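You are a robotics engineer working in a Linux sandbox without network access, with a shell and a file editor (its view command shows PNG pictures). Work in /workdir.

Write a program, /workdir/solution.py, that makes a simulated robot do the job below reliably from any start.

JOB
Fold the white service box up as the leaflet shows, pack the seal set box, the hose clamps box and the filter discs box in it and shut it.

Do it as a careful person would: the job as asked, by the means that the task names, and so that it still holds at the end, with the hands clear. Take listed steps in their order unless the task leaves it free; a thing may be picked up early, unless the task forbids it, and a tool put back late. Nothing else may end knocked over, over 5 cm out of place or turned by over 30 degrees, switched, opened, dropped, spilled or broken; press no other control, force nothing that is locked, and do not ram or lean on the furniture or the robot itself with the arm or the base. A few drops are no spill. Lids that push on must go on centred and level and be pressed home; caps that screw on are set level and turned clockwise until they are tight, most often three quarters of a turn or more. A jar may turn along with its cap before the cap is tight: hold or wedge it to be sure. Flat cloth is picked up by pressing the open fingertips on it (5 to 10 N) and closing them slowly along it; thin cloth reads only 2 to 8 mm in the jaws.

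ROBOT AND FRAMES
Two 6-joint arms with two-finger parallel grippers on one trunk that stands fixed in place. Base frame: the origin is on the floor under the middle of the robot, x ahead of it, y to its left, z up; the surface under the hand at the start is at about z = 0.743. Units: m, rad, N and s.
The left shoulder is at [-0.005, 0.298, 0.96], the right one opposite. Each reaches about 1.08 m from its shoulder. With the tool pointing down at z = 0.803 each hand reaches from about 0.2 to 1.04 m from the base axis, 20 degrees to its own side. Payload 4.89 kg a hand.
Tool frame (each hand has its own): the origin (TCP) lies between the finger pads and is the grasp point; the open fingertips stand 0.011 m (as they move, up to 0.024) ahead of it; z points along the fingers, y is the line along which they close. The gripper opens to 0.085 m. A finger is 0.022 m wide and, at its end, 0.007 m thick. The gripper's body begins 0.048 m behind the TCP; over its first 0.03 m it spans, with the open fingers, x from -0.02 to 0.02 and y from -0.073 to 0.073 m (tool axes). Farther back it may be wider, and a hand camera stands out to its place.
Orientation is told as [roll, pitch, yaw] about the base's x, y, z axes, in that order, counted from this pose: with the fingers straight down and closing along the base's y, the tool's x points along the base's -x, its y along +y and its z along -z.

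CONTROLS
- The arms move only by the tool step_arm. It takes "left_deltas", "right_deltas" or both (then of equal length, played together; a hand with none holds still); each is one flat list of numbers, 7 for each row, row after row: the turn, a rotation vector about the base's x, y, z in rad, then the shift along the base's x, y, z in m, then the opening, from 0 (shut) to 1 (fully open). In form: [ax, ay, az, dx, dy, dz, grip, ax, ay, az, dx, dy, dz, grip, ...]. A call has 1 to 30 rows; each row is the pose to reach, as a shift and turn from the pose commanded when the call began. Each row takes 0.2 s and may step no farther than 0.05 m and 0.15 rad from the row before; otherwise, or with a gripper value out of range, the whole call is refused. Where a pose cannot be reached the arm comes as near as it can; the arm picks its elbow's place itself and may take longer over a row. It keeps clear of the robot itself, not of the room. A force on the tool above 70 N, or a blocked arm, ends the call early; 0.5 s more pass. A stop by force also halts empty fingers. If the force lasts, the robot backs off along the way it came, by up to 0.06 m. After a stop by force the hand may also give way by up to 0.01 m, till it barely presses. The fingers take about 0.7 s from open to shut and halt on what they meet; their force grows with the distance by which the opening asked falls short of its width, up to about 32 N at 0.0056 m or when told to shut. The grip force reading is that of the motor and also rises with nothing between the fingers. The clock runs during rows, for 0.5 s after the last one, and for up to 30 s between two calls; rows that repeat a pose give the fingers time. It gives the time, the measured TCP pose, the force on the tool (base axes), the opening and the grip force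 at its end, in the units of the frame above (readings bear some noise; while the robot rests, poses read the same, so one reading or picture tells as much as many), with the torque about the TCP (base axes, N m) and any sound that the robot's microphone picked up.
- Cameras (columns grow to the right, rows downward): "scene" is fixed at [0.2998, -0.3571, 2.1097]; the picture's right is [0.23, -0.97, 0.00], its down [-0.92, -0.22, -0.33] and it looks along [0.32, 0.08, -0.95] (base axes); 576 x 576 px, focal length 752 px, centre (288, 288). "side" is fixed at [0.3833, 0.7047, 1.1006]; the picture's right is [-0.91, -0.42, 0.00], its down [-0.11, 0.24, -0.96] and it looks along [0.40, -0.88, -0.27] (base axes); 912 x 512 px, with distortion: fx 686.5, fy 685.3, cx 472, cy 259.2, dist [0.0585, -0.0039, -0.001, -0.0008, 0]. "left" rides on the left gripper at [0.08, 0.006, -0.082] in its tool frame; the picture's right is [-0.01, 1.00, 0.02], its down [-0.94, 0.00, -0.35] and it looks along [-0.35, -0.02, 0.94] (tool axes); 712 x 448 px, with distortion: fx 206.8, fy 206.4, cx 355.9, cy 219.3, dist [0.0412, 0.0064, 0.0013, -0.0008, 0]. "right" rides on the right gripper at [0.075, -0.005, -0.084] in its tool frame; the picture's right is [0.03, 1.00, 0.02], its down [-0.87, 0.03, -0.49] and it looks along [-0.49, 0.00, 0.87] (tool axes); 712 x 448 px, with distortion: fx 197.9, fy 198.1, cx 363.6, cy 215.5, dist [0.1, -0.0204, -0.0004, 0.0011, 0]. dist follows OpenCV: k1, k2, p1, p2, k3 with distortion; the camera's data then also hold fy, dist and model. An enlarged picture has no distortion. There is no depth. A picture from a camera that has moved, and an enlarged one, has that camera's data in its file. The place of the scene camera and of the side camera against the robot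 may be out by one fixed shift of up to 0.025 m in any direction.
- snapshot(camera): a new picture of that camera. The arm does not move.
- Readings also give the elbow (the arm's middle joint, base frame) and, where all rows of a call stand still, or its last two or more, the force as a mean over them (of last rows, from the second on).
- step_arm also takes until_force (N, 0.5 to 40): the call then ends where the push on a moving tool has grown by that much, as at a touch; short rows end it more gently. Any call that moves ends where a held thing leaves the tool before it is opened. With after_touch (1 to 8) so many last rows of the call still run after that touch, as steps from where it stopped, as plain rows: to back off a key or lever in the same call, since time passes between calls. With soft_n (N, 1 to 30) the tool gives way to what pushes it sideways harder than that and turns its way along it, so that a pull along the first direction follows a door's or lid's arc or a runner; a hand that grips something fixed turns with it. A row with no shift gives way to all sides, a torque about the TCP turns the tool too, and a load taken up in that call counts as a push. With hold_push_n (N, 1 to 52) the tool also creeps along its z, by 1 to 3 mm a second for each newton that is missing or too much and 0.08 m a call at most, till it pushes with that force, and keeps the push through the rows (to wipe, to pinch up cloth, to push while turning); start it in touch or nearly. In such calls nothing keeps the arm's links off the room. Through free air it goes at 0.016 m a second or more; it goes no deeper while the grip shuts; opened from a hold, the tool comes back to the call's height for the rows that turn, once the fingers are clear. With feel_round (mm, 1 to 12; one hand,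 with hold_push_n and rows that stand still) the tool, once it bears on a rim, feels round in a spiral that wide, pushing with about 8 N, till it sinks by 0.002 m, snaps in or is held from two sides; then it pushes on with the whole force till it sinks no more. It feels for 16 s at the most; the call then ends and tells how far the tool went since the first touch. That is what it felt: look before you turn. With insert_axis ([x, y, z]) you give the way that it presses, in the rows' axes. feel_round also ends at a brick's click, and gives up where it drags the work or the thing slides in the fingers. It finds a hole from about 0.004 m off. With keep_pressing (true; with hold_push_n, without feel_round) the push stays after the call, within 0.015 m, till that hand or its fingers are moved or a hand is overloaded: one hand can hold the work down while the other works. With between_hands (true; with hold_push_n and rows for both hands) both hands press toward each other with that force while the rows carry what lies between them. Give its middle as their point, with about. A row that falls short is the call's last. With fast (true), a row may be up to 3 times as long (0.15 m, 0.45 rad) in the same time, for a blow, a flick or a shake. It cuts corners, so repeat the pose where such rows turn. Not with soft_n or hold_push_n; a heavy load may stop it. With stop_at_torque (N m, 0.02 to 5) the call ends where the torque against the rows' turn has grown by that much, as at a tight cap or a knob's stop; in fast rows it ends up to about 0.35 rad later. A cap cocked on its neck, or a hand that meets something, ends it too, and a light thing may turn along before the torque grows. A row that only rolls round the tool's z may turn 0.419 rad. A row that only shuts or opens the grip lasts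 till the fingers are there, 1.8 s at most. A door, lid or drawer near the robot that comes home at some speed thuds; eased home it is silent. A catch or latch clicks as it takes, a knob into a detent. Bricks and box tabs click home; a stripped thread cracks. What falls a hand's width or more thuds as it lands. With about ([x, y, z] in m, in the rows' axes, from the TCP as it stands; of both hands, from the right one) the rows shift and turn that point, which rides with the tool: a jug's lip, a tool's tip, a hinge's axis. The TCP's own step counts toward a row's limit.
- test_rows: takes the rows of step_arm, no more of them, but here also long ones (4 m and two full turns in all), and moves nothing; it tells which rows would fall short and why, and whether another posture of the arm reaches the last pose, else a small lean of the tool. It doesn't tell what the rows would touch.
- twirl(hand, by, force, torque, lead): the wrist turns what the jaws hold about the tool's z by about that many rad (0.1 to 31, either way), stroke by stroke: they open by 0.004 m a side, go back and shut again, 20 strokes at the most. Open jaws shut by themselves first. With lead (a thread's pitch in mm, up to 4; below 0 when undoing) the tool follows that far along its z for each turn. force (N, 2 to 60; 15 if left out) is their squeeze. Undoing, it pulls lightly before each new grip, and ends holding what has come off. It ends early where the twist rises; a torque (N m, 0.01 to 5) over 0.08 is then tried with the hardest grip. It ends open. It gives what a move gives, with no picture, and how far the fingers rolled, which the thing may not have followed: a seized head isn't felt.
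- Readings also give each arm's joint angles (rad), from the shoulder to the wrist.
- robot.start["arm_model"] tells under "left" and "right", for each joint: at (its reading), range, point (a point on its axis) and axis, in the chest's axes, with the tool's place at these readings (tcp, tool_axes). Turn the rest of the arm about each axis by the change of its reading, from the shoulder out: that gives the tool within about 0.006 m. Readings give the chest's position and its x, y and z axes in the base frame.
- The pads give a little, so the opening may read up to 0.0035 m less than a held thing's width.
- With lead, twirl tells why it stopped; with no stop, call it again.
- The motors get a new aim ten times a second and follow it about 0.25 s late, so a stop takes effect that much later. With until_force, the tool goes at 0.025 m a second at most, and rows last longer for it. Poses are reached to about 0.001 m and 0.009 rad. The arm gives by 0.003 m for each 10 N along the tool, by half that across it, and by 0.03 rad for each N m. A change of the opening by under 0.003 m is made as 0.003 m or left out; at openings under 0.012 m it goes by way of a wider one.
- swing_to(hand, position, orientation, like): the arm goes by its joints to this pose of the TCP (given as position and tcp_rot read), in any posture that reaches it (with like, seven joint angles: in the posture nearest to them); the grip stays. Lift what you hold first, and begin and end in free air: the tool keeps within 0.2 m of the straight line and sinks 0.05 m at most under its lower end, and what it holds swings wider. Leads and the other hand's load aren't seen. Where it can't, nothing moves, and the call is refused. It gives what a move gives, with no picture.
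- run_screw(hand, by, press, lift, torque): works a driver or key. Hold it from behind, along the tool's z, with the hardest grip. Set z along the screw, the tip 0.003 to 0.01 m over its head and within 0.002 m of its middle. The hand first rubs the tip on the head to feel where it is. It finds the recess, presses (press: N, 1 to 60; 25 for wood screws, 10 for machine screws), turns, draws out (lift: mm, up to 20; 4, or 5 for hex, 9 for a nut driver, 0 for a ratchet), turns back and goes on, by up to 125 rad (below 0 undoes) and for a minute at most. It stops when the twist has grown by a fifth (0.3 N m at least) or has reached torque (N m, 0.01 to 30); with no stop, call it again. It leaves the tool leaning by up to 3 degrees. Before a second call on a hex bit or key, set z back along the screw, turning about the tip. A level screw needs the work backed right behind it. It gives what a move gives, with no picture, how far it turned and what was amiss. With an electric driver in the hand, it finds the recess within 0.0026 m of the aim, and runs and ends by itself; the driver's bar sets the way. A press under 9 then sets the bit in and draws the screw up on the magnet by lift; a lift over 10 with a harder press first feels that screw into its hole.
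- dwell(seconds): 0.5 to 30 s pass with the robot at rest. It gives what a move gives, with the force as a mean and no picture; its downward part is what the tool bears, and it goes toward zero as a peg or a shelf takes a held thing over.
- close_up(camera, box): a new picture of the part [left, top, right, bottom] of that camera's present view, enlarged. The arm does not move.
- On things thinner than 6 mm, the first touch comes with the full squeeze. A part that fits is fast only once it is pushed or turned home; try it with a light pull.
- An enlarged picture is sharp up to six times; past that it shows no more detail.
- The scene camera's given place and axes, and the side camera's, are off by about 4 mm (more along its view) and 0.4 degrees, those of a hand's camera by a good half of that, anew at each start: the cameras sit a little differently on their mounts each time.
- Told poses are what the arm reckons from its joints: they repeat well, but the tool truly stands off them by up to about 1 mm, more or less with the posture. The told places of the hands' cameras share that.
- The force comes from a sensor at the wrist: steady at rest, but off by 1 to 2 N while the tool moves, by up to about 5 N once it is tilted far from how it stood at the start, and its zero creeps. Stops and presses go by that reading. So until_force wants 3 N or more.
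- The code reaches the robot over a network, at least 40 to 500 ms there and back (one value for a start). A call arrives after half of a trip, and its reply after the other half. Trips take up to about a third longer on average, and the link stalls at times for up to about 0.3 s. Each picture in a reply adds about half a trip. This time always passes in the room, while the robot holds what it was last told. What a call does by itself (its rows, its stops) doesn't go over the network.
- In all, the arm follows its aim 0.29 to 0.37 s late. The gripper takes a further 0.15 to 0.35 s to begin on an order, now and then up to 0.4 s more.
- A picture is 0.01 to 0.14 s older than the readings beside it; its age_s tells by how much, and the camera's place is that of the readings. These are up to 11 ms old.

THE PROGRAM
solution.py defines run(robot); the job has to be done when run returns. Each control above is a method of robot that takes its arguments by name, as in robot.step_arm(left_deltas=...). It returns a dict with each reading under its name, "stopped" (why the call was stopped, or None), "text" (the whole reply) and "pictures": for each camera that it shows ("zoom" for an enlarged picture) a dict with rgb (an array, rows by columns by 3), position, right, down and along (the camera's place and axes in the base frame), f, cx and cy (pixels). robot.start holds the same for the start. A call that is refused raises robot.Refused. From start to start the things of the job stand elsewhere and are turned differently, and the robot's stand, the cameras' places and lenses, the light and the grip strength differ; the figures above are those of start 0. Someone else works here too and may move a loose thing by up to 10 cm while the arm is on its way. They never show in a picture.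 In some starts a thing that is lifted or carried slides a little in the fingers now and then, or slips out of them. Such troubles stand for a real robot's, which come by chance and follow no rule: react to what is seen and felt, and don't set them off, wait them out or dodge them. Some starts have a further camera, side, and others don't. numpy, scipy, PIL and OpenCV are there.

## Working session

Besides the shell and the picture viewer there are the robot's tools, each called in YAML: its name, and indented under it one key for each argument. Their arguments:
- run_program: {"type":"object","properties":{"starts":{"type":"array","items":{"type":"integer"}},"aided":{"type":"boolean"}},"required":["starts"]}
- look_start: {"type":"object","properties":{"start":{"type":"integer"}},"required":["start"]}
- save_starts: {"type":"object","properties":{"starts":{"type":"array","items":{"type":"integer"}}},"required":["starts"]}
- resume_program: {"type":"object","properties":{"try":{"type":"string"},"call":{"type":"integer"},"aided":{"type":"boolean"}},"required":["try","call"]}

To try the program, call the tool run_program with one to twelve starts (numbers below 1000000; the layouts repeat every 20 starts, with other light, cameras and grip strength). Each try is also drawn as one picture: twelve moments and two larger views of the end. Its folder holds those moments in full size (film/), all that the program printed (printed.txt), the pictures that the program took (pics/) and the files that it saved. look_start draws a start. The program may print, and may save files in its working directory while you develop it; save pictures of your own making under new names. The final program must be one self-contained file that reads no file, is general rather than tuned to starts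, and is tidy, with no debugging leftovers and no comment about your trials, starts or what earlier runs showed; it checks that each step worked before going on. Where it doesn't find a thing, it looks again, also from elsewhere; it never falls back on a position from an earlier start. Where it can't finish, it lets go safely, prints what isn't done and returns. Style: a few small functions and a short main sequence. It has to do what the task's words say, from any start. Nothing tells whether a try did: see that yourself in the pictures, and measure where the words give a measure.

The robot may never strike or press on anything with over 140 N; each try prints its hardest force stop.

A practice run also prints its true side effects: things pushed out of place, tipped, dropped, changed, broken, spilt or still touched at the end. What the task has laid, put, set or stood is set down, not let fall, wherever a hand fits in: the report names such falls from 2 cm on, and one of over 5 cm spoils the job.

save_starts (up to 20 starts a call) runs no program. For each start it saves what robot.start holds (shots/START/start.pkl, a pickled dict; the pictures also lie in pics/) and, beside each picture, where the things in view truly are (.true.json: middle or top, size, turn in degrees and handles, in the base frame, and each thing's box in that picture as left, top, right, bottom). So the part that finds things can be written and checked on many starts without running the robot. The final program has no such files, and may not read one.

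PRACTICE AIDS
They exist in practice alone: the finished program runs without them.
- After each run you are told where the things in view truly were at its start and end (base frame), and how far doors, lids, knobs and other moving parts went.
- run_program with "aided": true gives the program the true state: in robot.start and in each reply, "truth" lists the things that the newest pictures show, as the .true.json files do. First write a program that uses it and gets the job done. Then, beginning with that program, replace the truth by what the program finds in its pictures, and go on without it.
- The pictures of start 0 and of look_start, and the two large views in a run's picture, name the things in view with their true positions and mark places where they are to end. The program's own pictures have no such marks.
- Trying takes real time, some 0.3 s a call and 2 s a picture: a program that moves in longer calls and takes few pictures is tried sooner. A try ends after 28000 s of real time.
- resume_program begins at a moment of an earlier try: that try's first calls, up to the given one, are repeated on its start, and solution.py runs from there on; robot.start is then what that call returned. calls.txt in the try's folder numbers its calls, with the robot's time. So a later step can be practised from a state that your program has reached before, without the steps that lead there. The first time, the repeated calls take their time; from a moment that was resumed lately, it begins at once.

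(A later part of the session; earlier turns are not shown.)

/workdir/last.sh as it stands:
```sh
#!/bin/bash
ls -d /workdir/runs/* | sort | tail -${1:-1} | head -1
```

View /workdir/my/a.png

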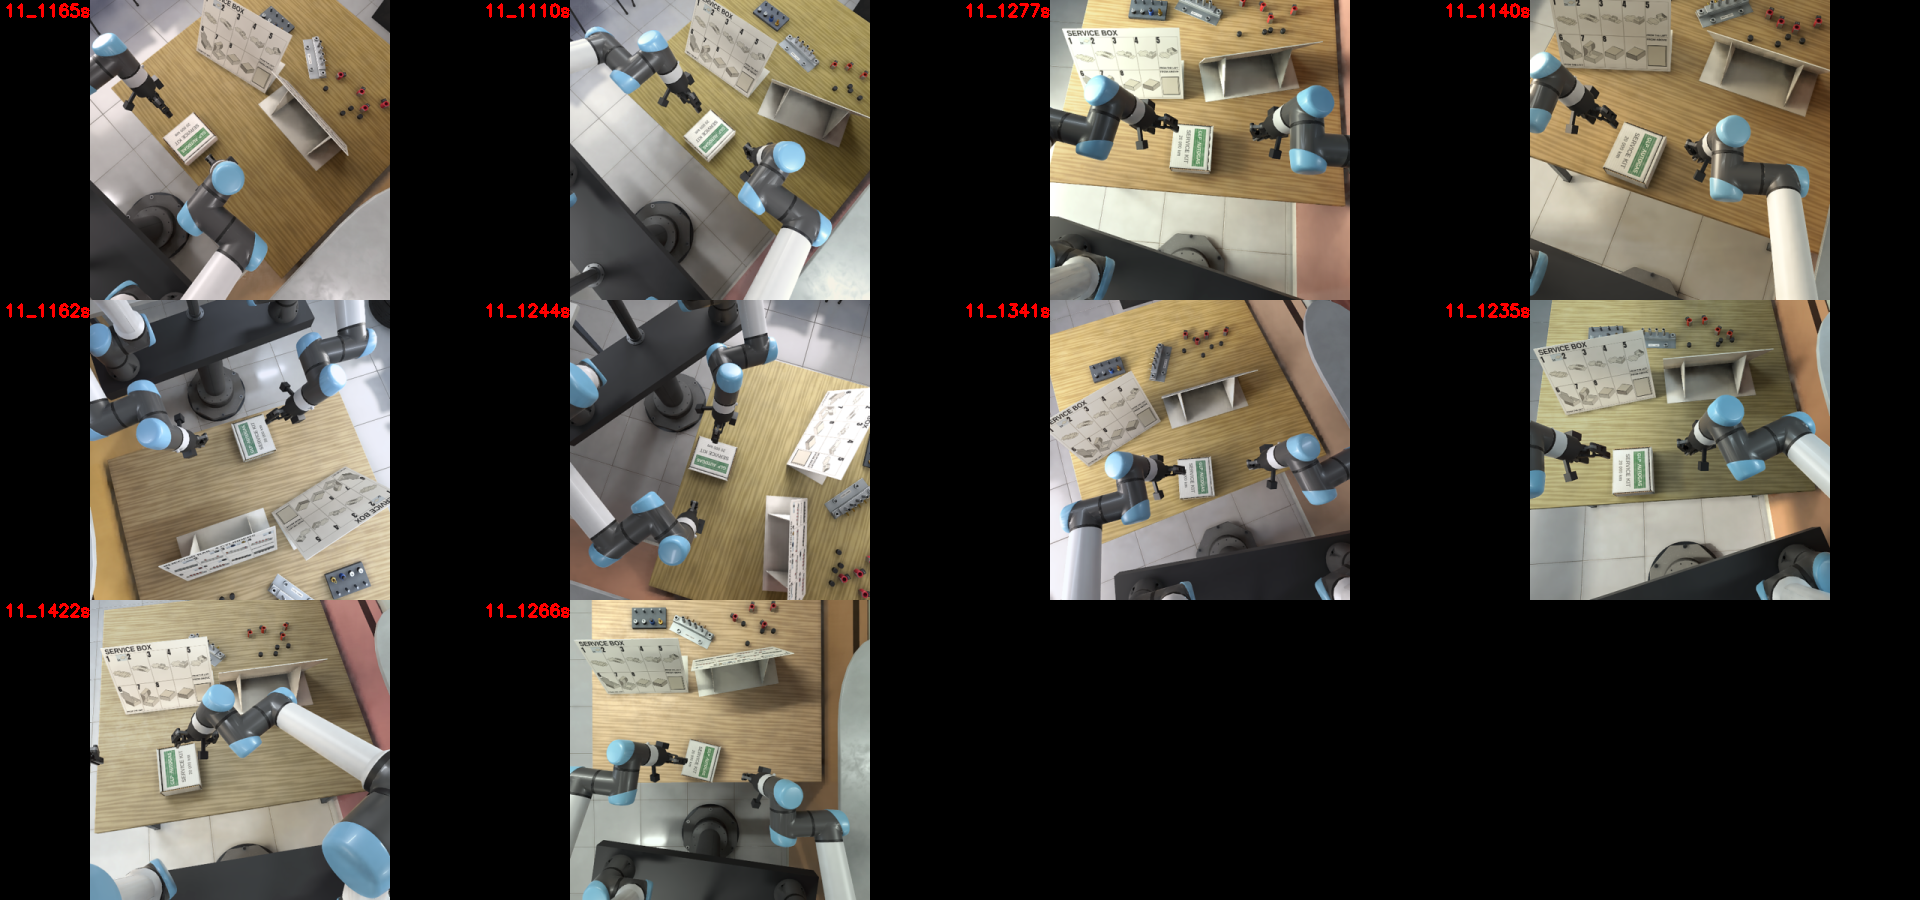

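```bash
cd /workdir && sed -n 480,930p solution.py
```

```text
        """How far these points lie from the things at the back."""
        rows, columns, _ = (self.local(points) / [5, -5, 1]).T
        return ndimage.map_coordinates(self.distances, [rows, columns], order=0, mode='nearest')


def under_blank(box, grid):
    covered = np.any([panel.covers(box.local(grid.reshape(-1, 3))) for panel in PANELS.values()], 0)
    return ndimage.binary_dilation(covered.reshape(grid.shape[:2]), iterations=3)


def find_table(box, views):
    """The table, from its near edge and its left end; None where they don't show."""
    grid = level_grid(Box(box.origin, 0), np.arange(-800, 800, 4), np.arange(-1000, 1000, 4))
    blank = under_blank(box, grid)
    woods = [np.where(blank, np.nan, np.clip(woodenness(view, box, grid), 0.15, 1.6)) for view in views]
    slopes = np.nan_to_num(np.nanmean([slopes_of(wood / 2) for wood in woods], 0))

    def lines(heading, offsets, span):
        """How much more wooden it gets across each of some parallel lines."""
        inward, along = turn(Z, heading).T[:2, :2]
        rows, columns = np.rint((offsets[:, None, None] * inward + span[:, None] * along) / 4 + [200, 250]).astype(int).T
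        return (slopes[rows.clip(0, 399), columns.clip(0, 499)] @ inward).mean(0)

    def corner(heading):
        nears, lefts, span = np.arange(-370, 0, 3), np.arange(-850, -300, 3), np.arange(0, 520, 8)
        edge = lines(heading, nears, span) + 0.6 * np.abs(lines(heading, nears, -span))
        near = nears[edge.argmax()]
        end = lines(heading - 90, lefts, near + 10 + span * 0.6)
        return edge.max() * end.max(), heading, near, -lefts[end.argmax()]

    corners = [corner(heading) for heading in np.arange(-50, 50, 0.5)]
    score, heading, near, left = max(corners)
    rival = max(found[0] for found in corners if abs(found[1] - heading) > 5)
    return Table(box.origin + turn(Z, heading) @ [near, left, 0], heading) if score > 1.5 * rival else None


def attainable(rig, hand, pose):
    """The pose, shifted as far as it takes to bring it within the arm's reach and off the wall."""
    for _ in range(100):
        (near, far), outward = spare_reach(hand, pose), unit((pose.wrist - ARM_BASE[hand]) * [1, 1, 0])
        if hand == 'right' and rig.table and rig.room(pose) < -2:
            pose = pose.shifted(rig.table.axes @ Y * 4)
        elif min(near, far) < 0:
            pose = pose.shifted(outward * (4 if near < 0 else -4))
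        else:
            break
    return pose


def travel(rig, box, hand, goal, height=140, step=40):
    """Up, across at this height over the table, and down to the goal."""
    level = box.origin[2] + height
    start, end = [pose.shifted(Z * max(0, level - pose.tip[2])) for pose in (rig.told[hand], goal)]
    way = [start, end, end, end, goal]
    if abs(roll(hand, start) - roll(hand, end)) > 120:
        middle = Pose((start.tip + end.tip) / 2, POINTING_DOWN, goal.gap)
        way.insert(1, middle)
    rig.move(hand, *[attainable(rig, hand, pose) for pose in rig.told[hand].way_through(way, step)], step=step)


def stand_by(rig, box, hand):
    own = box.side_of(hand)
    travel(rig, box, hand, box.pose(Y * 85 + own * 305 + Z * 230, leaning(own, 15)), 230)


def loosen(rig, hand, by=7):
    rig.move(hand, rig.told[hand].jaws(min(rig.measured(hand).gap + by, FULL_GAP)))


def look(rig, camera):
    return View(rig, camera, rig.robot.snapshot(camera=camera)['pictures'][camera])


def look_at(rig, box, hand, target, up, camera=-X, distance=200):
    travel(rig, box, hand, box.pose(target + up * distance, up, camera, FULL_GAP))
    return look(rig, hand)


def fit_shape(rig, box, place, views, expected):
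    """The box near this place, with the expected folds measured in all views, and how well it fits the last one."""
    guess = Box(place.origin, place.heading, {**box.folds, **expected})
    align(rig, guess, views[-1:], (10, 6, 4))
    for name in expected:
        guess.folds[name] = measure_fold(views, guess, name, box.folds.get(name, 0))
    return guess, align(rig, guess, views[-1:], (6, 3, 3))


def search_around(rig, box, view, expected, turns):
    """The place, within a hand's width of its last one, at which the box's former or expected shape fits best."""
    shifts, shapes = np.arange(-96, 97, 24), [box.folds] + [{**box.folds, **expected}] * bool(expected)
    guesses = [Box(box.world([x, y, 0]), box.heading + angle, folds)
               for x, y, angle, folds in product(shifts, shifts, turns, shapes)]
    return max(guesses, key=lambda guess: align(rig, guess, [view], (18, 14, 10, 6, 4)))


def inspect(rig, box, hand, y=0, expected=()):
    """Looks at the box from above, finds its place anew and measures the folds that are expected to have changed.

    Where the box fits badly or a fold is not as expected, it looks again from elsewhere.
    """
    place, expected, views = box, dict(expected), []
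    lookouts = (0, 20, 200, 0.47), (45, 14, 300, 1), (25, 20, 200, 0.45), (-20, 14, 240, 0.42), (0, 20, 200, 0.38)
    for x, lean, distance, least in lookouts:
        view = look_at(rig, place, hand, np.array([x, y, 25]), leaning(box.side_of(hand), lean), -X, distance)
        views.append(view)
        guess, fit = fit_shape(rig, box, place, views, expected)
        if fit < 0.62:
            turns = (0,) if fit > 0.47 else (-20, -10, 0, 10, 20)
            rival, rival_fit = fit_shape(rig, box, search_around(rig, box, view, expected, turns), views, expected)
            if rival_fit > max(fit + 0.08, 0.45):
                place = rival
                continue
        if fit > least and (len(views) > 1 or all(abs(guess.folds[name] - expected[name]) < 25 for name in expected)):
            box.place(guess.origin, guess.heading)
            box.folds = guess.folds
            return view
    raise Failed('the box was lost from sight')


def still_there(rig, box):
    """Whether the hands' cameras, from where they are, show the box at its last place."""
    guess = Box(box.origin, box.heading, box.folds)
    fit = align(rig, guess, [look(rig, hand) for hand in HANDS])
    return fit > 0.3 and np.linalg.norm(guess.origin - box.origin) < 8


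def bear_on(rig, box, hand, touch, newtons, height=140):
    """Sets the fingers down at a pose and presses straight down."""
    travel(rig, box, hand, touch.shifted(Z * 10), height)
    free = rig.force(hand)
    rig.move(hand, touch.shifted(-Z * newtons / 5), step=3)
    for _ in range(4):
        spare = rig.force(hand) - free - Z * newtons
        if np.abs(spare).max() < 4:
            break
        rig.move(hand, rig.told[hand].shifted(spare / [5, 5, 3]), step=2)
    if abs(rig.measured(hand).tip[2] - touch.tip[2]) > 10:
        raise Failed('the card was not felt where it was seen')


def on_card(box, hand, point, lean, camera=1):
    """The pose with an edge of the shut fingertips on a point and the hand leaning to its own side."""
    own = box.side_of(hand)
    return box.pose(point - leaning(own, lean + 90) * HALF_FINGER, leaning(own, lean), own * camera)


def hold(rig, box, hand, pose, y=0):
    """Pins the card to the table, unless the hand does so already, and has the other hand see that it stayed."""
    there = np.linalg.norm(rig.measured(hand).wrist - pose.wrist) < 12
    if not there:
        stand_by(rig, box, other(hand))
    if not there or rig.force(hand)[2] < 20:
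        bear_on(rig, box, hand, pose, 32, 0 if there else 140)
    origin = box.origin
    inspect(rig, box, other(hand), y)
    if np.linalg.norm(box.origin - origin) > 10:
        raise Failed('the box has moved')


def hold_floor(rig, box, hand, x, y, lean):
    hold(rig, box, hand, on_card(box, hand, [x, y, 3], lean))


def find_blank(rig, views):
    """The flat blank's place that fits the hands' views best, and how well it does."""
    close = [view for view in views if view.camera in HANDS]
    guesses = [likeliest_blank(view, ROUGH_LEVEL) for view in views]
    scores = [align(rig, box, close, (24, 16, 10, 6, 4), height=5) for box in guesses]
    return guesses[np.argmax(scores)]


def survey(rig):
    """Finds the blank and the table, and learns how the hands' cameras sit."""
    pictures = rig.robot.start['pictures']
    views = [View(rig, camera, pictures[camera]) for camera in ('scene', *HANDS)]
    for shift in (0, 90, -90):
        box = find_blank(rig, views)
        room = Box(box.world([0, 55, 0]), 0)
        over_blank = lambda hand: [look_at(rig, room, hand, Y * shift / 3, Z, camera, 250) for camera in (Y, -X, -Y)]
        views = over_blank('left')
        views += [look_at(rig, room, 'left', np.array([-100, y + shift, 0]), Z, camera, 350)
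                  for y, camera in ((350, Y), (420, -X))]
        views += over_blank('right')
        agreed = align(rig, box, views, (24, 16, 10, 6, 3, 3), height=15, cameras=1)
        rig.table = find_table(box, views) if agreed > 0.55 else None
        if rig.table:
            views.append(look_down(rig, 180, -850))
            rig.table.chart(box, views)
            return box, views
        views = [views[-1], look(rig, 'scene')]
        look_at(rig, room, 'right', -Y * 350, Z, -X, 300)
    raise Failed('the flat box or the edges of the table were not found')


def spare_room(rig, box, cartons):
    """The least room that the arms have to spare while they fold the blank at this place."""
    wrists = {box.lid_hand: both_halves((190, 125), (154, 233), (164, 342), (0, 480)),
              box.front_hand: both_halves((190, -125), (167, -15), (0, -272), (0, 100))}
    flat = lambda points: box.world(np.column_stack([points, np.zeros(len(points))]))
    reaches = np.concatenate([np.hypot(*(flat(wrists[hand]) - ARM_BASE[hand]).T[:2]) for hand in HANDS])
    rooms = (reaches - 280, 915 - reaches, [rig.room(box.pose([x, y, 70])) for x, y in wrists['right']],
             rig.table.free(flat([(220, y) for y in range(-170, 330, 50)])),
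             -rig.table.local(flat([(0, -240), (0, 370)]))[:, 1],
             *[carton.distance(flat([(0, -242), *OUTLINE[:, :2]])) for carton in cartons])
    return np.concatenate(rooms).min()


def roomiest_place(rig, box, cartons):
    """Where the arms have the most room for folding the blank; it lies askew on the table only where they need that."""
    heading, places = rig.table.heading + 180 * (cos(box.heading - rig.table.heading) < 0), []
    for skew in (0, -14, -25):
        places += [Box(rig.table.world([x, y, 0]), heading + skew)
                   for x in (120, 180, 200, 220) for y in range(-650, -250, 10)]
        places = [max(places, key=lambda place: spare_room(rig, place, cartons))]
        if spare_room(rig, places[0], cartons) > 0:
            break
    return places[0]


def slide_blank(rig, box, goal):
    """Pushes the flat blank to a place with fingers in two opposite notches, which also feel the table's height."""
    angle = (goal.heading - box.heading + 180) % 360 - 180
    side = min((1, -1), key=lambda side: abs(box.axes @ [side * 107, 140, 0] @ goal.axes[:, 0]))
    notch = lambda place, hand: place.pose(box.side_of(hand)[1] * np.array([side * 106.5, 141.5, 0]))
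    for hand in (box.front_hand, box.lid_hand):
        bear_on(rig, box, hand, notch(box, hand), 8)
    if not still_there(rig, box):
        return
    box.origin[2] = goal.origin[2] = np.median([box.origin[2], *[rig.measured(hand).tip[2] + 0.3 for hand in HANDS]])
    way = goal.origin - box.origin
    way += 5 * way / (np.linalg.norm(way) + 2)
    places = [Box(box.origin + way * share - Z, box.heading + angle * min(1, 1.5 * share))
              for share in np.linspace(0, 1, 30)]
    rig.follow({hand: [notch(place, hand) for place in places] for hand in HANDS})
    rig.follow({hand: [notch(places[-1], hand).shifted(Z * z) for z in (3, 9, 20, 50)] for hand in HANDS})
    box.place(goal.origin, goal.heading)


def make_room(rig, box, views):
    """Slides the blank to where it can be folded."""
    goal = roomiest_place(rig, box, cartons_on_table(rig, box, views[-1]).values())
    first = Box(box.origin, box.heading)
    for _ in range(4):
        slide_blank(rig, box, goal)
        first.origin[2] = rig.table.origin[2] = box.origin[2]
        align(rig, first, views, (4, 3, 3, 3), cameras=3)
        stand_by(rig, goal, box.lid_hand)
        inspect(rig, box, box.front_hand, 40)
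        if np.linalg.norm(box.origin - goal.origin) < 10 and cos(box.heading - goal.heading) > cos(3):
            return
    raise Failed('the flat box could not be slid into place')


class Crease:
    """A level crease, and the card that lies outward of it."""

    def __init__(self, hinge, outward, length):
        self.hinge, self.outward, self.length = np.array(hinge, float), outward, length

    def point(self, degrees, radius, below=1.5):
        """A point on the card's underside when it is folded by so much."""
        return self.hinge + leaning(self.outward, 90 - degrees) * radius + leaning(self.outward, 180 - degrees) * below


FRONT = Crease([0, -76.5, 1.5], -Y, 133.5)
WALL_TOP = Crease([0, -76.5, 66.7], -Y, 68.3)
INNER = Crease([0, -69.7, 66.7], -Y, 61.5)
BACK = Crease([0, 76.5, 1.5], Y, 264.5)
FLOOR = Crease([0, 76.5, 1.5], -Y, 153)
LID = Crease([0, 76.5, 66.5], Y, 142.5)
FLAP = Crease([0, 284, 1.5], Y, 57)


class Edge:
    """Parted fingers that walk a flat panel's edge off the table.

    The first finger raises it a little by friction; the second, whose tip then lies below it, takes it over.
    """

    def __init__(self, rig, box, hand, crease, camera):
        self.rig, self.box, self.hand, self.crease, self.camera = rig, box, hand, crease, camera
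        travel(rig, box, hand, self.stride(-6, -8))
        self.free = rig.force(hand)
        self.depth = self.feel_table()
        self.bite = self.feel_edge()
        gait = (1, 1), (1, 1), (0, 1), (-1, 1), (-1, 1), (-1, 0), (0, 0)
        rig.move(hand, *[self.stride(self.bite, self.depth - 3.3, *step) for step in gait], step=0.8)

    def felt(self):
        return (self.rig.force(self.hand) - self.free) @ self.box.axes

    def feel_table(self):
        """Sets the fingertips down lightly, and tells how far under the card's middle they are told for that."""
        for depth in (3.5, 5.5):
            self.rig.move(self.hand, self.stride(-6, depth), step=3)
            if self.felt()[2] > 3:
                break
        return depth - max(0, self.felt()[2] - 3) / 3

    def feel_edge(self):
        """Presses a finger against the edge, and tells how far into the card it is told for that."""
        bite = 1.5
        self.rig.move(self.hand, self.stride(-6, self.depth), self.stride(bite, self.depth), step=1.5)
        for _ in range(4):
            missing = 8 - self.felt() @ (self.crease.outward - 0.3 * Z)
            if missing < 1.5:
                break
            bite += min(2.5, missing / 3)
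            self.rig.move(self.hand, self.stride(bite, self.depth))
        return bite

    def finger(self, point, lean=0, twist=np.eye(3)):
        """The pose with the shut fingertips' inward edge at the point and the hand leaning to its own side."""
        tilt = turn(np.cross(Z, self.box.side_of(self.hand)), lean) @ twist
        return self.box.pose(point + tilt @ self.crease.outward * HALF_FINGER, tilt @ Z, tilt @ self.camera)

    def stride(self, bite, depth, ahead=1, raised=0):
        """The pose with the first (1) or the second (-1) of the parted fingers ahead, and the first raised or not."""
        point = self.crease.point(0, self.crease.length - bite + abs(ahead), depth)
        return self.finger(point, 0, turn(Z, 4 * ahead) @ turn(self.crease.outward, 11 * raised)).opened(PARTED)

    def arc(self, degrees, lean=0):
        bite = np.interp(degrees, [0, 30, 80], [self.bite, self.bite + 2.5, 13])
        depth = np.interp(degrees, [30, 80], [self.depth, 1.5])
        return self.finger(self.crease.point(degrees, self.crease.length - bite, depth), lean)

    def loosen(self, degrees, lean=0):
        """Bends the panel so far that its edge stays off the table, and shuts the fingers clear of it."""
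        rig, hand, crease = self.rig, self.hand, self.crease
        beyond = lambda angle, lean: self.finger(crease.point(angle, crease.length + 7), lean)
        angles = *np.linspace(np.degrees(3.3 / crease.length), degrees, 18), *np.linspace(degrees, degrees / 3, 8)
        rig.move(hand, *[pose.opened(PARTED) for pose in (*map(self.arc, angles), beyond(degrees / 4, 0))], step=5)
        rig.move(hand, rig.told[hand].jaws(0))
        rig.move(hand, beyond(2, lean), self.arc(0.5, lean), step=2)


def fold_over(rig, box, hand, crease, angle, lean, camera):
    """Lifts a flat panel and bends it past its place, to which it springs back."""
    edge = Edge(rig, box, hand, crease, camera)
    edge.loosen(26, lean)
    rig.move(hand, *[edge.arc(a, lean) for a in np.linspace(4, angle, 30)])
    rig.wait(5)
    rig.move(hand, *[edge.arc(a, lean) for a in np.linspace(angle, 55, 10)])


def fold_side(rig, box, side):
    hold_floor(rig, box, box.lid_hand, -side * 22, 35, 35)
    fold_over(rig, box, box.front_hand, Crease([side * 91.5, -15, 1.5], X * side, 64.5), 155, 20, -X)
    inspect(rig, box, box.front_hand, 0, {('side', side): 88, ('ear', side, 1): -22, ('ear', side, -1): -22})
    return box.folds['side', side] > 78


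def fold_ear(rig, box, side, end):
    """Sweeps an ear round into the tray, low down, so that it springs back to stand square."""
    hand, angle = box.lid_hand if end > 0 else box.front_hand, 166 if box.folds['ear', side, end] > 60 else 161
    hold_floor(rig, box, other(hand), *((0, -10, 25) if end > 0 else (0, 35, 35)))
    hinge = np.array([side * 91.5, end * 73.5, 13])
    behind = lambda degrees: X * side * cos(degrees) + Y * end * sin(degrees)

    def at(degrees, camera, off=1.5):
        facing = behind(np.clip(degrees, 30, 140))
        tip = hinge + behind(degrees + 90) * 46 + behind(degrees) * off + leaning(facing, 105) * HALF_FINGER
        return box.pose(tip, leaning(facing, 15), facing * camera)

    sweep = np.linspace(-35, angle, 28)
    camera = 1 if all(abs(roll(hand, at(a, 1))) < MOST_ROLL for a in sweep) else -1
    travel(rig, box, hand, at(-35, camera, 8), 100)
    rig.move(hand, *[at(a, camera) for a in sweep])
    rig.wait(4)
    rig.move(hand, *[at(a, camera) for a in np.linspace(angle, 65, 10)])
    if end > 0:
        square_up(rig, box, hand, side)
    inspect(rig, box, hand, end * 30, {('side', side): 85 + 4 * end, ('ear', side, end): 93})
    return box.folds['ear', side, end] > 87


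def square_up(rig, box, hand, side):
    """Nudges a side wall upright."""
    own = box.side_of(hand)
    at = lambda x: box.pose(X * side * (x + HALF_FINGER) + own * 20 + Z * 45, leaning(own, 20))
    travel(rig, box, hand, at(118), 100)
    rig.move(hand, at(91.5), at(91.5), at(91.5), at(105), step=8)


def raise_front(rig, box):
    """Stands the front wall up by the inner wall's edge, or by its own top if that is bent, and creases it there."""
    hand = box.front_hand
    hold_floor(rig, box, box.lid_hand, 0, 30, 25)
    edge = Edge(rig, box, hand, FRONT, -Y)
    edge.loosen(32)
    radii, leans = (133.5 - edge.bite, 131.5 - edge.bite, 128 - edge.bite, 88), (0, 30, 15)
    if sum(box.folds.get(name, 0) for name in ('front', 'top', 'inner')) > 35:
        radii, leans = (59, 58, 52, 52), (30, 30, 15)
    at = lambda a: edge.finger(FRONT.point(a, np.interp(a, [0, 15, 45, 75], radii)), np.interp(a, [5, 65, 90], leans))
    rig.move(hand, *map(at, np.linspace(2, 91, 40)))
    rig.move(hand, *[edge.finger(WALL_TOP.point(a, 23), np.interp(a, [90, 160, 190], [15, 0, -10]))
                     for a in np.linspace(95, 188, 14)])
    rig.wait(4)
    rig.move(hand, edge.finger([0, -75, 100]), edge.finger([0, -160, 100], 10), step=8)
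    inspect(rig, box, hand, -40, {'front': 51, 'top': 45, 'inner': 4})
    return box.folds['front'] > 40 and box.folds['top'] + box.folds['inner'] > 35


def straddle(box, outer, inner):
    """The pose with one fingertip at each of these points, across the front wall."""
    across = inner - outer
    return box.pose((outer + inner) / 2, np.cross(X, across), -X, np.linalg.norm(across))


def seat_tabs(rig, box):
    """Eases the pinch while the inner finger keeps the tabs over their slots, lets them sink and presses them home."""
    hand = box.front_hand
    eased = rig.measured(hand).jaws(13)
    at = lambda outward, down: eased.shifted(box.axes @ [0, -outward, -down])
    rig.move(hand, *[at(3.5, 1)] * 4)
    rig.move(hand, at(3, 5), at(0, 9), step=1)
    rig.move(hand, rig.told[hand].jaws(50))
    bear_on(rig, box, hand, box.pose([0, -72, 68], Z, -Y), 35, 100)


def roll_over(rig, box):
    """Rolls the inner wall over the ears between the fingers; it is locked when both of its tabs have clicked."""
    hand, level, outer = box.front_hand, INNER.point(180, 56), np.array([0, -78.5, 14])
    hold_floor(rig, box, box.lid_hand, 0, 30, 25)
    way = []
    for back in np.linspace(80, 0, 24):
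        tip = FRONT.hinge + turn(X, back) @ (INNER.point(180, 56 + back / 6) - FRONT.hinge)
        way.append(straddle(box, tip - turn(X, -back / 5) @ (level - outer), tip))
    travel(rig, box, hand, way[0], 160)
    rig.move(hand, *way, step=8)
    rig.move(hand, *[straddle(box, outer, INNER.point(a, 56)) for a in np.linspace(183, 250, 23)])
    pinch = lambda gap, lift: straddle(box, outer + Z * lift, outer + Z * lift + Y * gap)
    rig.move(hand, pinch(28, 0), pinch(15, 6.5), pinch(10, 5), step=0.8)
    rig.move(hand, rig.told[hand].jaws(0))
    for _ in range(5):
        if rig.measured(hand).gap > 11:
            rig.wait(4)
    seat_tabs(rig, box)
    inspect(rig, box, hand, -40, {'front': 90, 'top': 90, 'inner': 90})
    if box.folds['front'] < 80 or rig.clicks < 2:
        return False
    locked = 'front', 'top', 'inner', ('side', 1), ('side', -1), ('ear', 1, -1), ('ear', -1, -1)
    box.folds.update(dict.fromkeys(locked, 90))
    return True


def raise_back(rig, box):
    """Stands the back wall up by the flap's far edge, and lets it spring back."""
    hand = box.lid_hand
    hold(rig, box, box.front_hand, box.pose([0, 0, 3], leaning(-Y, 10)), 150)
    edge = Edge(rig, box, hand, BACK, Y)
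```

```bash
cd /workdir && sed -n 930,1400p solution.py
```

```text
    edge = Edge(rig, box, hand, BACK, Y)

    def at(degrees):
        radius = BACK.length - np.interp(degrees, [4, 14, 30], [edge.bite, edge.bite + 3.5, edge.bite + 13])
        lean = np.interp(degrees, [5, 22, 60, 100], [0, 35, 35, 20])
        return edge.finger(BACK.point(degrees, radius, edge.depth), lean).opened(PARTED)

    rig.move(hand, *map(at, range(1, 31)))
    rig.move(hand, *map(at, np.linspace(33, 100, 24)))
    rig.move(hand, *map(at, np.linspace(100, 25, 24)), edge.finger(BACK.point(22, 285), 20).opened(PARTED))
    inspect(rig, box, hand, 120, {'back': 27})
    return box.folds['back'] > 14


def on_lid(box, degrees):
    return on_card(box, box.front_hand, BACK.point(degrees, 105, -1.5), 30, -1)


def lay_lid_down(rig, box):
    """Pins the lid to the table, which tips the tray up."""
    stand_by(rig, box, box.lid_hand)
    travel(rig, box, box.front_hand, on_lid(box, 65), 200)
    rig.move(box.front_hand, *[on_lid(box, a) for a in np.linspace(65, 6, 20)])
    bear_on(rig, box, box.front_hand, on_lid(box, 0), 32, 0)
    box.folds['floor'] = max(box.folds['back'], box.folds.get('floor', 0))
    inspect(rig, box, box.lid_hand, 230, {'back': 0})
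    return box.folds['back'] < 8


def fold_wing(rig, box, side):
    hold(rig, box, box.front_hand, on_lid(box, 0), 230)
    fold_over(rig, box, box.lid_hand, Crease([side * 87.5, 232, 1.5], X * side, 55.5), 161, 25, -X)
    inspect(rig, box, box.lid_hand, 230, {('wing', side): 95})
    return box.folds['wing', side] > 86


def fold_flap(rig, box):
    """Creases the flap short of square, so that it will spring against the front wall and keep the lid shut."""
    hold(rig, box, box.front_hand, on_lid(box, 0), 230)
    fold_over(rig, box, box.lid_hand, FLAP, 108, 0, Y)
    inspect(rig, box, box.lid_hand, 230, {'flap': 62})
    return box.folds['flap'] > 48


def set_tray_down(rig, box):
    on_floor = lambda degrees: box.pose(FLOOR.point(degrees, 45, -3), leaning(Y, 10), Y)
    stand_by(rig, box, box.lid_hand)
    if rig.force(box.front_hand)[2] > 10:
        rig.move(box.front_hand, *[on_lid(box, a) for a in np.linspace(0, 50, 12)])
    travel(rig, box, box.front_hand, on_floor(60), 110)
    rig.move(box.front_hand, *map(on_floor, np.linspace(60, 0, 20)))
    stand_by(rig, box, box.front_hand)
    inspect(rig, box, box.lid_hand, 100, {'floor': 0, 'back': 26, 'lid': 5, ('wing', 1): 94, ('wing', -1): 94})
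    return box.folds['floor'] < 8


CARTON_HEIGHT = 18
# For each small box: two blends of log red, green and blue that its colour raises, and its rough size.
CARTONS = {'seal set box': ([[-1, 1, 0], [-0.4, 1.4, -1]], (75, 50)),
           'hose clamps box': ([[-0.7, 0, 0.7], [0, -1.4, 1.4]], (70, 45)),
           'filter discs box': ([[1.2, -1.2, 0], [1.4, -0.4, -1]], (55, 50))}


class Carton:
    """A small box that lies flat: the place under its middle, the direction of its length, its size."""

    def __init__(self, foot, heading, size):
        self.foot, self.heading, self.size = np.array(foot), heading, np.array(size)

    def distance(self, points):
        """How far these points lie outside it, seen from above."""
        beyond = np.abs(((points - self.foot) @ turn(Z, self.heading))[..., :2]) - self.size / 2
        return np.linalg.norm(beyond.clip(0), axis=-1) + beyond.max(-1).clip(max=0)


def patch_of_colour(view, name, grid):
    """The point of the grid around which the picture shows this small box's colour; None where it doesn't."""
    strength = (view.colours(grid) @ np.transpose(CARTONS[name][0])).min(-1)
    strength = ndimage.uniform_filter(np.nan_to_num(strength - np.nanmedian(strength).clip(0)), 9)
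    return grid.reshape(-1, 3)[strength.argmax()] if strength.max() > 0.16 else None


def fit_carton(view, name, patch):
    """The small box around a patch of its colour, from its outline on the table; None where that doesn't fit."""
    size, span = np.array(CARTONS[name][1]), np.arange(-75, 75, 1.5)
    grid = level_grid(Box(patch, 0), span, span).reshape(-1, 3)
    colours = view.colours(grid)
    seen = np.isfinite(colours[:, 0])
    grid, hues = grid[seen], colours[seen] @ np.transpose([*CARTONS[name][0], GREYNESS])
    hues -= np.median(hues, 0)
    coloured, white = hues[:, :2].min(1).clip(0), hues[:, 2].clip(0)
    cover = np.interp(coloured / np.percentile(coloured, 97) + white / 0.45, [0.18, 0.65], [0, 1])
    rays = (grid - view.position) / (view.position[2] - patch[2])
    layers = grid + rays * np.linspace(0, CARTON_HEIGHT, 3)[:, None, None]
    carton = lambda values: Carton(patch + [*values[:2], -CARTON_HEIGHT], values[2], size + values[3:])

    def misfit(values, blur):
        inside = 0.5 - 0.5 * np.tanh(carton(values).distance(layers).min(0) / blur)
        return np.concatenate([inside - cover, values[3:] * blur / 4, [values[3] * size[1] / size[0] - values[4]]])

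    fit = lambda values, blur: optimize.least_squares(misfit, values, args=(blur,), xtol=1e-3, ftol=1e-4, method='lm')
    best = min((fit(fit([0, 0, heading, 0, 0], 4).x, 1) for heading in range(10, 180, 45)), key=lambda found: found.cost)
    found = carton(best.x)
    filled = cover[found.distance(grid) < 0].sum() * 1.5 ** 2 / found.size.prod()
    return found if filled > 0.65 and np.abs(found.size / size - 1).max() < 0.2 else None


def look_down(rig, x, y):
    return look_at(rig, rig.table, 'right', np.array([x, y, 0]), Z, -X, 300)


def carton_on_table(rig, box, view, name):
    """This small box, where the picture shows it on the table outside the tray."""
    grid = level_grid(rig.table, np.arange(-20, 520, 3), np.arange(20 - TABLE_WIDTH, -300, 3), CARTON_HEIGHT)
    grid[Carton(box.origin, box.heading, (190, 160)).distance(grid) < 0] = -1e5
    patch = patch_of_colour(view, name, grid)
    return None if patch is None else fit_carton(view, name, patch)


def cartons_on_table(rig, box, view, names=CARTONS):
    found = {name: carton_on_table(rig, box, view, name) for name in names}
    return {name: carton for name, carton in found.items() if carton}


def find_cartons(rig, box, name):
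    """The small boxes on the table, from the first outlook that shows this one."""
    for x, y in ((180, -850), (290, -850), (80, -850), (180, -650), (180, -450), (330, -700)):
        cartons = cartons_on_table(rig, box, look_down(rig, x, y))
        if name in cartons:
            return cartons
    raise Failed(f'the {name} was not found')


# Where each small box is set down in the tray, where the hand's camera is then, and toward which wall it is pushed.
SPOTS = {'seal set box': ([-24, 2, 3], -Y, -X * 76), 'hose clamps box': ([27, 3, 3], -X, Y * 59),
         'filter discs box': ([25, -25, 3], -Y, None)}
WALL_CLEAR = 100


class Grip:
    """A way for the right hand to take a small box by two of its sides."""

    def __init__(self, carton, quarter, skew, lean, offset):
        self.lean = lean
        self.crosswise = quarter % 2 == 0 or carton.size[0] < 1.25 * carton.size[1]
        self.width = carton.size[1 - quarter % 2]
        self.span = (self.width + 30 * abs(sin(skew))) / cos(skew)
        frame = Box(carton.foot, 0)
        camera = turn(Z, carton.heading + 90 * quarter + skew) @ X
        tip = turn(Z, -skew) @ camera * offset + camera * 8 * sin(lean) + Z * (3.5 + HALF_FINGER * sin(lean))
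        self.pose = frame.pose(tip, leaning(-camera, lean), camera, self.width).jaws(min(self.span + 14, FULL_GAP))
        self.direct = self.crosswise and not (lean or skew or offset)
        self.cost = (20 * (not self.direct) + lean / 5 + abs(skew) / 2 + abs(offset) / 2
                     + 4 * max(0, self.span + 10 - FULL_GAP))

    def risk(self, rig, others):
        """Grows as the hand and its arm come near to the wall, the robot, the stands and the other small boxes."""
        pose, half = self.pose, self.pose.gap / 2
        middles, radii = hand_spheres(pose, True)
        fingers = pose.tip + [(x, side * y, -z) for x in (-11, 0, 11) for side in (1, -1) for y in (half, half + 13)
                              for z in (0, 20)] @ pose.axes.T
        lacks = [10 * (2 - rig.room(pose.shifted(Z * z))) for z in (0, 40)]
        lacks += [10 * (10 - min(spare_reach('right', pose))), 10 * (abs(roll('right', pose)) + 15 - MOST_ROLL)]
        lacks += [np.max(radii - 15 - rig.table.free(middles))]
        lacks += [5 * (5 - thing.distance(fingers).min()) for thing in others]
        return np.clip(lacks, 0, None).sum()


def best_grip(rig, carton, others):
    choices = product(range(4), (0, 12, -12, 24, -24), (0, 15, 25, 35, 45, 54), (0, 12, -12))
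    grips = [Grip(carton, *choice) for choice in choices]
    best, least = None, np.inf
    for grip in sorted(grips, key=lambda grip: grip.cost):
        if grip.cost < least and grip.cost + grip.risk(rig, others) < least:
            best, least = grip, grip.cost + grip.risk(rig, others)
    return best


def holding(rig):
    return rig.reading['right_gripper_force'] > 0.9 and rig.measured('right').gap > 30


def hover_over(rig, box, name):
    """Brings the open hand over a small box; tells the grip for it and where all of them lie, once it sees it there."""
    cartons = find_cartons(rig, box, name)
    for _ in range(4):
        expected = cartons.pop(name)
        grip = best_grip(rig, expected, cartons.values())
        travel(rig, rig.table, 'right', attainable(rig, 'right', grip.pose.opened(FULL_GAP).shifted(Z * 70)), 0)
        seen = cartons_on_table(rig, box, look(rig, 'right'), [name])
        cartons = {**cartons, **seen} if seen else find_cartons(rig, box, name)
        if seen and np.linalg.norm(seen[name].foot - expected.foot) < 10:
            return cartons.pop(name), list(cartons.values())
    raise Failed(f'the {name} does not stay in sight')


def close_gently(rig, grip):
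    """Narrows the jaws by fractions of a millimetre, each time from a wider opening: a coarser step would crush."""
    gap, touches = min(grip.span + 3.5, FULL_GAP - 3.2), 0
    while gap > grip.width - 8:
        rig.move('right', grip.pose.jaws(gap + 5), grip.pose.jaws(gap))
        squeeze = rig.reading['right_gripper_force']
        if squeeze > max(2.8 - 0.06 * touches, 2.15):
            return True
        touches += squeeze > 1.2
        gap -= 0.3 if squeeze < 0.5 and not rig.reading['stopped'] else 0.1 if squeeze < 1 and not touches else 0.05
    return False


def pick_up(rig, grip):
    """Lowers the fingers around a small box, takes it and lifts; tells whether they hold it."""
    above = grip.pose.shifted(Z * 28)
    travel(rig, rig.table, 'right', above, 50)
    if not rig.move('right', grip.pose, step=4, until_force=5) and close_gently(rig, grip):
        below = rig.told['right']
        rig.move('right', below.shifted(Z * 15), step=5)
        if holding(rig):
            return True
        rig.move('right', below, step=4, until_force=4)
    rig.move('right', rig.told['right'].jaws(grip.pose.gap))
    rig.move('right', above, step=10)
    return False


def carry(rig, frame, goal, height):
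    """Brings what the hand holds over a pose."""
    travel(rig, frame, 'right', goal.opened(rig.told['right'].gap).shifted(Z * min(height, WALL_CLEAR)), height, 25)


def put_down(rig, goal):
    """Lowers what the hand holds till it stands, and lets go; tells whether it got down to the goal."""
    over = rig.told['right']
    goal = goal.opened(over.gap)
    if not rig.move('right', goal.shifted(Z * 12), step=5, until_force=5):
        rig.move('right', goal.shifted(-Z * 2), step=2, until_force=4)
    short = rig.told['right'].tip[2] - goal.tip[2]
    arrived = holding(rig) and short < 10
    if short < 28:
        loosen(rig, 'right')
    rig.move('right', over.jaws(rig.told['right'].gap), step=15)
    return arrived


def move_clear(rig, box, carton, others, grip):
    """Sets a held small box down where the hand can take it from straight above."""
    table, tray = rig.table, Carton(box.world(Y * 130), box.heading, (200, 430))
    pose = lambda place, lean: table.pose([*place, table.local(grip.pose.tip)[2]], leaning(Y, lean), -Y)

    def room(place):
        point = table.world([*place, 0])
        rooms = [rig.room(table.pose([*place, 70])), table.free(point[None])[0] - 70, place[0] - 70,
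                 *[min(spare_reach('right', pose(place, lean))) - 10 for lean in (0, grip.lean)],
                 tray.distance(point) - 70, *[thing.distance(point) - 55 for thing in others]]
        return min(*rooms, 30) - np.linalg.norm(point - carton.foot) / 20

    goal = pose(max(product(range(80, 340, 20), range(-880, -600, 20)), key=room), grip.lean)
    carry(rig, table, goal, 28)
    put_down(rig, goal)


def push_aside(rig, box, spot, wall, width):
    """Pushes the small box at a spot in the tray till its far side is where the wall's vector ends."""
    way = unit(wall)
    at = lambda depth, z: box.pose(spot + way * (depth - spot @ way - HALF_FINGER) + Z * z, Z, -np.abs(way), 20)
    start, end = spot @ way - width / 2 - 7, np.linalg.norm(wall) - width
    travel(rig, box, 'right', at(start, 28), WALL_CLEAR)
    if not rig.move('right', at(start, 5), step=4, until_force=5):
        rig.move('right', at(end, 5), at(end, 5), at(end - 5, 5), step=5)
    rig.move('right', rig.told['right'].shifted(Z * WALL_CLEAR))


def in_tray(rig, box, name):
    view = inspect(rig, box, 'right', 40 * box.side_of('left')[1])
    floor = level_grid(box, np.arange(-84, 85, 3), np.arange(-63, 67, 3), 3 + CARTON_HEIGHT)
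    return patch_of_colour(view, name, floor) is not None


def stow(rig, box, name):
    """Sets the held small box down in the tray and makes room for the next one."""
    spot, camera, wall = SPOTS[name]
    goal, width = box.pose(spot + Z * 3.5, Z, camera), rig.measured('right').gap
    carry(rig, box, goal, WALL_CLEAR if box.lid_hand == 'left' else 240)
    if still_there(rig, box) and holding(rig) and put_down(rig, goal) and wall is not None:
        push_aside(rig, box, np.array(spot), wall, width)


def pack(rig, box, name):
    stand_by(rig, box, 'left')
    for _ in range(4):
        if in_tray(rig, box, name):
            return True
        carton, others = hover_over(rig, box, name)
        grip = best_grip(rig, carton, others)
        try:
            if pick_up(rig, grip) and grip.direct:
                stow(rig, box, name)
        finally:
            if holding(rig):
                move_clear(rig, box, carton, others, grip)
    return False


SPRUNG_OPEN = {'back': 48, 'lid': 40, 'flap': 65}
FAINT_PRINT = 0.05


def on_rim(box, lean, depth=0):
    """The pose with the shut fingertips on the front wall's outer edge."""
    return box.pose([0, -78, 68.2 - depth], leaning(-Y, lean), -Y)


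def behind(box, point, lean=45):
    """The pose with the shut fingers' forward edge at a point of the lid's outside."""
    return box.pose(point + leaning(Y, 90 + lean) * HALF_FINGER, leaning(Y, lean), Y)


def on_hinge(box, slope, radius, depth=0):
    """The pose with the shut fingertips flat on the lid when it stands open by this slope."""
    return box.pose(LID.point(180 - slope, radius) - Z * depth, leaning(Y, min(slope, 45)), Y)


def on_flap(box, slope, fold, radius=42):
    """The pose with the shut fingers' edge on the flap's outside."""
    flap = Crease(LID.point(180 - slope, LID.length, 0), -Y, FLAP.length)
    point = flap.point(slope - fold, radius, -1.5)
    return box.pose(point + leaning(-Y, 115) * HALF_FINGER, leaning(-Y, 25), -Y)


def swing_lid(rig, box):
    """Swings the lid over the tray, which the other hand holds, and pins it at its hinge."""
    hand, holder = box.lid_hand, box.front_hand
    bear_on(rig, box, holder, on_rim(box, 10), 20)
    if not still_there(rig, box):
        raise Failed('the box has moved')
    travel(rig, box, hand, behind(box, BACK.point(12, 235), 30), 230)
    # The fingers stay at the lid's end until it is steeper than they are, or it would catch on their knuckles.
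    arc = [behind(box, BACK.point(a, np.interp(a, [60, 75, 88], [190, 150, 100]))) for a in np.linspace(14, 91, 28)]
    if rig.move(hand, *arc, until_force=12):
        raise Failed('the lid has caught')
    box.folds.update(SPRUNG_OPEN)
    rig.move(holder, *[on_rim(box, *values) for values in np.linspace([10, 6], [42, 3], 10)])
    rig.move(hand, *[behind(box, LID.point(a, 38)) for a in np.linspace(92, 135, 12)])
    rig.move(hand, *[on_hinge(box, *values) for values in np.linspace([45, 27], [30, 15], 10)],
             on_hinge(box, 30, 11, 3), on_hinge(box, 30, 11, 8), step=2)


def tuck_flap(rig, box):
    hand, holder = box.front_hand, box.lid_hand
    away = lambda *by: rig.told[hand].shifted(box.axes @ by)
    rig.move(hand, away(0, -12, 8), box.pose([0, -128, 80], leaning(-Y, 27), -Y),
             on_flap(box, 30, 30, 85), on_flap(box, 30, 30), step=15)
    rig.move(hand, *[on_flap(box, 30, fold, np.interp(fold, [55, 110], [48, 40])) for fold in np.linspace(34, 110, 19)])
    slopes = np.linspace(29, 12, 18)
    rig.follow({holder: [on_hinge(box, slope, 11, 8) for slope in slopes],
                hand: [on_flap(box, slope, np.interp(slope, [12, 20], [100, 110]), np.interp(slope, [12, 22], [17, 40]))
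                       for slope in slopes]})
    rig.move(hand, away(0, -15, 5), away(0, -15, 50), step=12)


def press_lid(rig, box):
    hand, holder = box.front_hand, box.lid_hand
    over = lambda z: box.pose([0, -50, z], leaning(-Y, 15), -Y)
    travel(rig, box, hand, over(135), 135)
    rig.move(hand, over(105), step=12)
    rig.move(hand, over(65), step=3, until_force=20)
    rig.move(holder, rig.told[holder].shifted(Z * 40), step=8)
    rig.wait(6)
    rig.move(hand, over(135), step=4)


def lid_slope(rig, box):
    """How far the lid stands open: the slope at which its print looks alike from two places; 90 where none does."""
    stand_by(rig, box, box.front_hand)
    views = [look_at(rig, box, box.lid_hand, Z * 66, leaning(Y, lean), -X, 190) for lean in (0, 25)]

    def likeness(slope):
        face = np.array([LID.point(180 - slope, radius) for radius in range(15, 130, 2)])
        face = box.world(face + np.arange(-72, 73, 2)[:, None, None] * X)
        reds = [view.colours(face)[..., 0] for view in views]
        first, second = [np.nan_to_num(red - ndimage.gaussian_filter(red, 4, radius=6)).ravel() for red in reds]
        return np.mean(first * second) / np.hypot(first.std(), FAINT_PRINT) / np.hypot(second.std(), FAINT_PRINT)

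    slope = max(np.arange(-6, 50, 0.5), key=likeness)
    return slope if likeness(slope) > 0.5 else 90


def shut(rig, box):
    if box.folds['lid'] < 70:
        for hand in HANDS:
            stand_by(rig, box, hand)
        if box.folds['lid'] < 20:
            inspect(rig, box, box.lid_hand, 60)
            stand_by(rig, box, box.lid_hand)
        else:
            inspect(rig, box, box.front_hand, -20, SPRUNG_OPEN)
        swing_lid(rig, box)
        tuck_flap(rig, box)
    else:
        stand_by(rig, box, box.lid_hand)
    press_lid(rig, box)
    slope = lid_slope(rig, box)
    box.folds['lid'] = max(90 - slope, SPRUNG_OPEN['lid'])
    return slope < 2.5


STEPS = [*[('raise a side wall', fold_side, side) for side in (1, -1)],
         *[('fold an ear in', fold_ear, side, end) for end in (-1, 1) for side in (1, -1)],
         ('raise the front wall', raise_front), ('lock the inner wall', roll_over),
         ('raise the back wall', raise_back), ('lay the lid down', lay_lid_down),
         *[('fold a wing in', fold_wing, side) for side in (1, -1)],
         ('fold the flap in', fold_flap), ('set the tray down', set_tray_down),
         *[('pack the ' + name, pack, name) for name in CARTONS], ('shut the lid', shut)]


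def unload(rig):
    """Sets down what the right hand still carries, and lets go of pinched card."""
    if holding(rig):
        pose = rig.told['right']
        below = attainable(rig, 'right', pose.shifted(-Z * rig.table.local(pose.tip)[2]))
        rig.move('right', below, step=5, until_force=4)
        loosen(rig, 'right')
    for hand in HANDS:
        if rig.told[hand].gap < 16 and rig.measured(hand).gap > 5:
            loosen(rig, hand, 40)


def insist(rig, box, what, step, *details):
    """Does a step until it is seen to have worked."""
    for _ in range(4):
        try:
            if step(rig, box, *details):
                return
            print(f'The try to {what} did not work.')
        except (Failed, rig.robot.Refused) as trouble:
            print(f'The try to {what} broke off: {trouble}.')
            unload(rig)
    raise Failed(f'could not {what}')


def let_go(rig):
    """Lifts both hands clear."""
    for hand in HANDS:
        with suppress(Failed):
            loosen(rig, hand)
            pose = rig.told[hand]
            travel(rig, Box([0, 0, ROUGH_LEVEL], 0), hand, pose.shifted(Z * max(0, ROUGH_LEVEL + 230 - pose.tip[2])))


def run(robot):
    warnings.filterwarnings('ignore', 'Mean of empty slice|All-NaN')
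    rig, left = Rig(robot), list(STEPS)
    try:
        box, views = survey(rig)
        make_room(rig, box, views)
        while left:
            insist(rig, box, *left[0])
            left.pop(0)
        print('The box is folded, packed and shut.')
    except (Failed, robot.Refused) as trouble:
        print(f'Stopped: {trouble}. Not done: ' + ', '.join(step[0] for step in left) + '.')
    let_go(rig)
```

```bash
cd /workdir; cat s.sh
```

```text
#!/bin/bash
# summary of the last run's tries
cd /workdir; n=${1:-$(basename $(./last.sh) | cut -c1-3)}
for d in runs/${n}_*; do echo "== $d $(tail -1 $d/calls.txt)"; grep -v '^ *$' $d/printed.txt | grep -E '!|try to|Stopped|CRASH|Error|File|put False|slope|rival|bear|still 0\.[0-4]|fit 0\.[0-4]' | grep -v 'heard: click' | sed 's/B=.*//' | cut -c1-170; done
```

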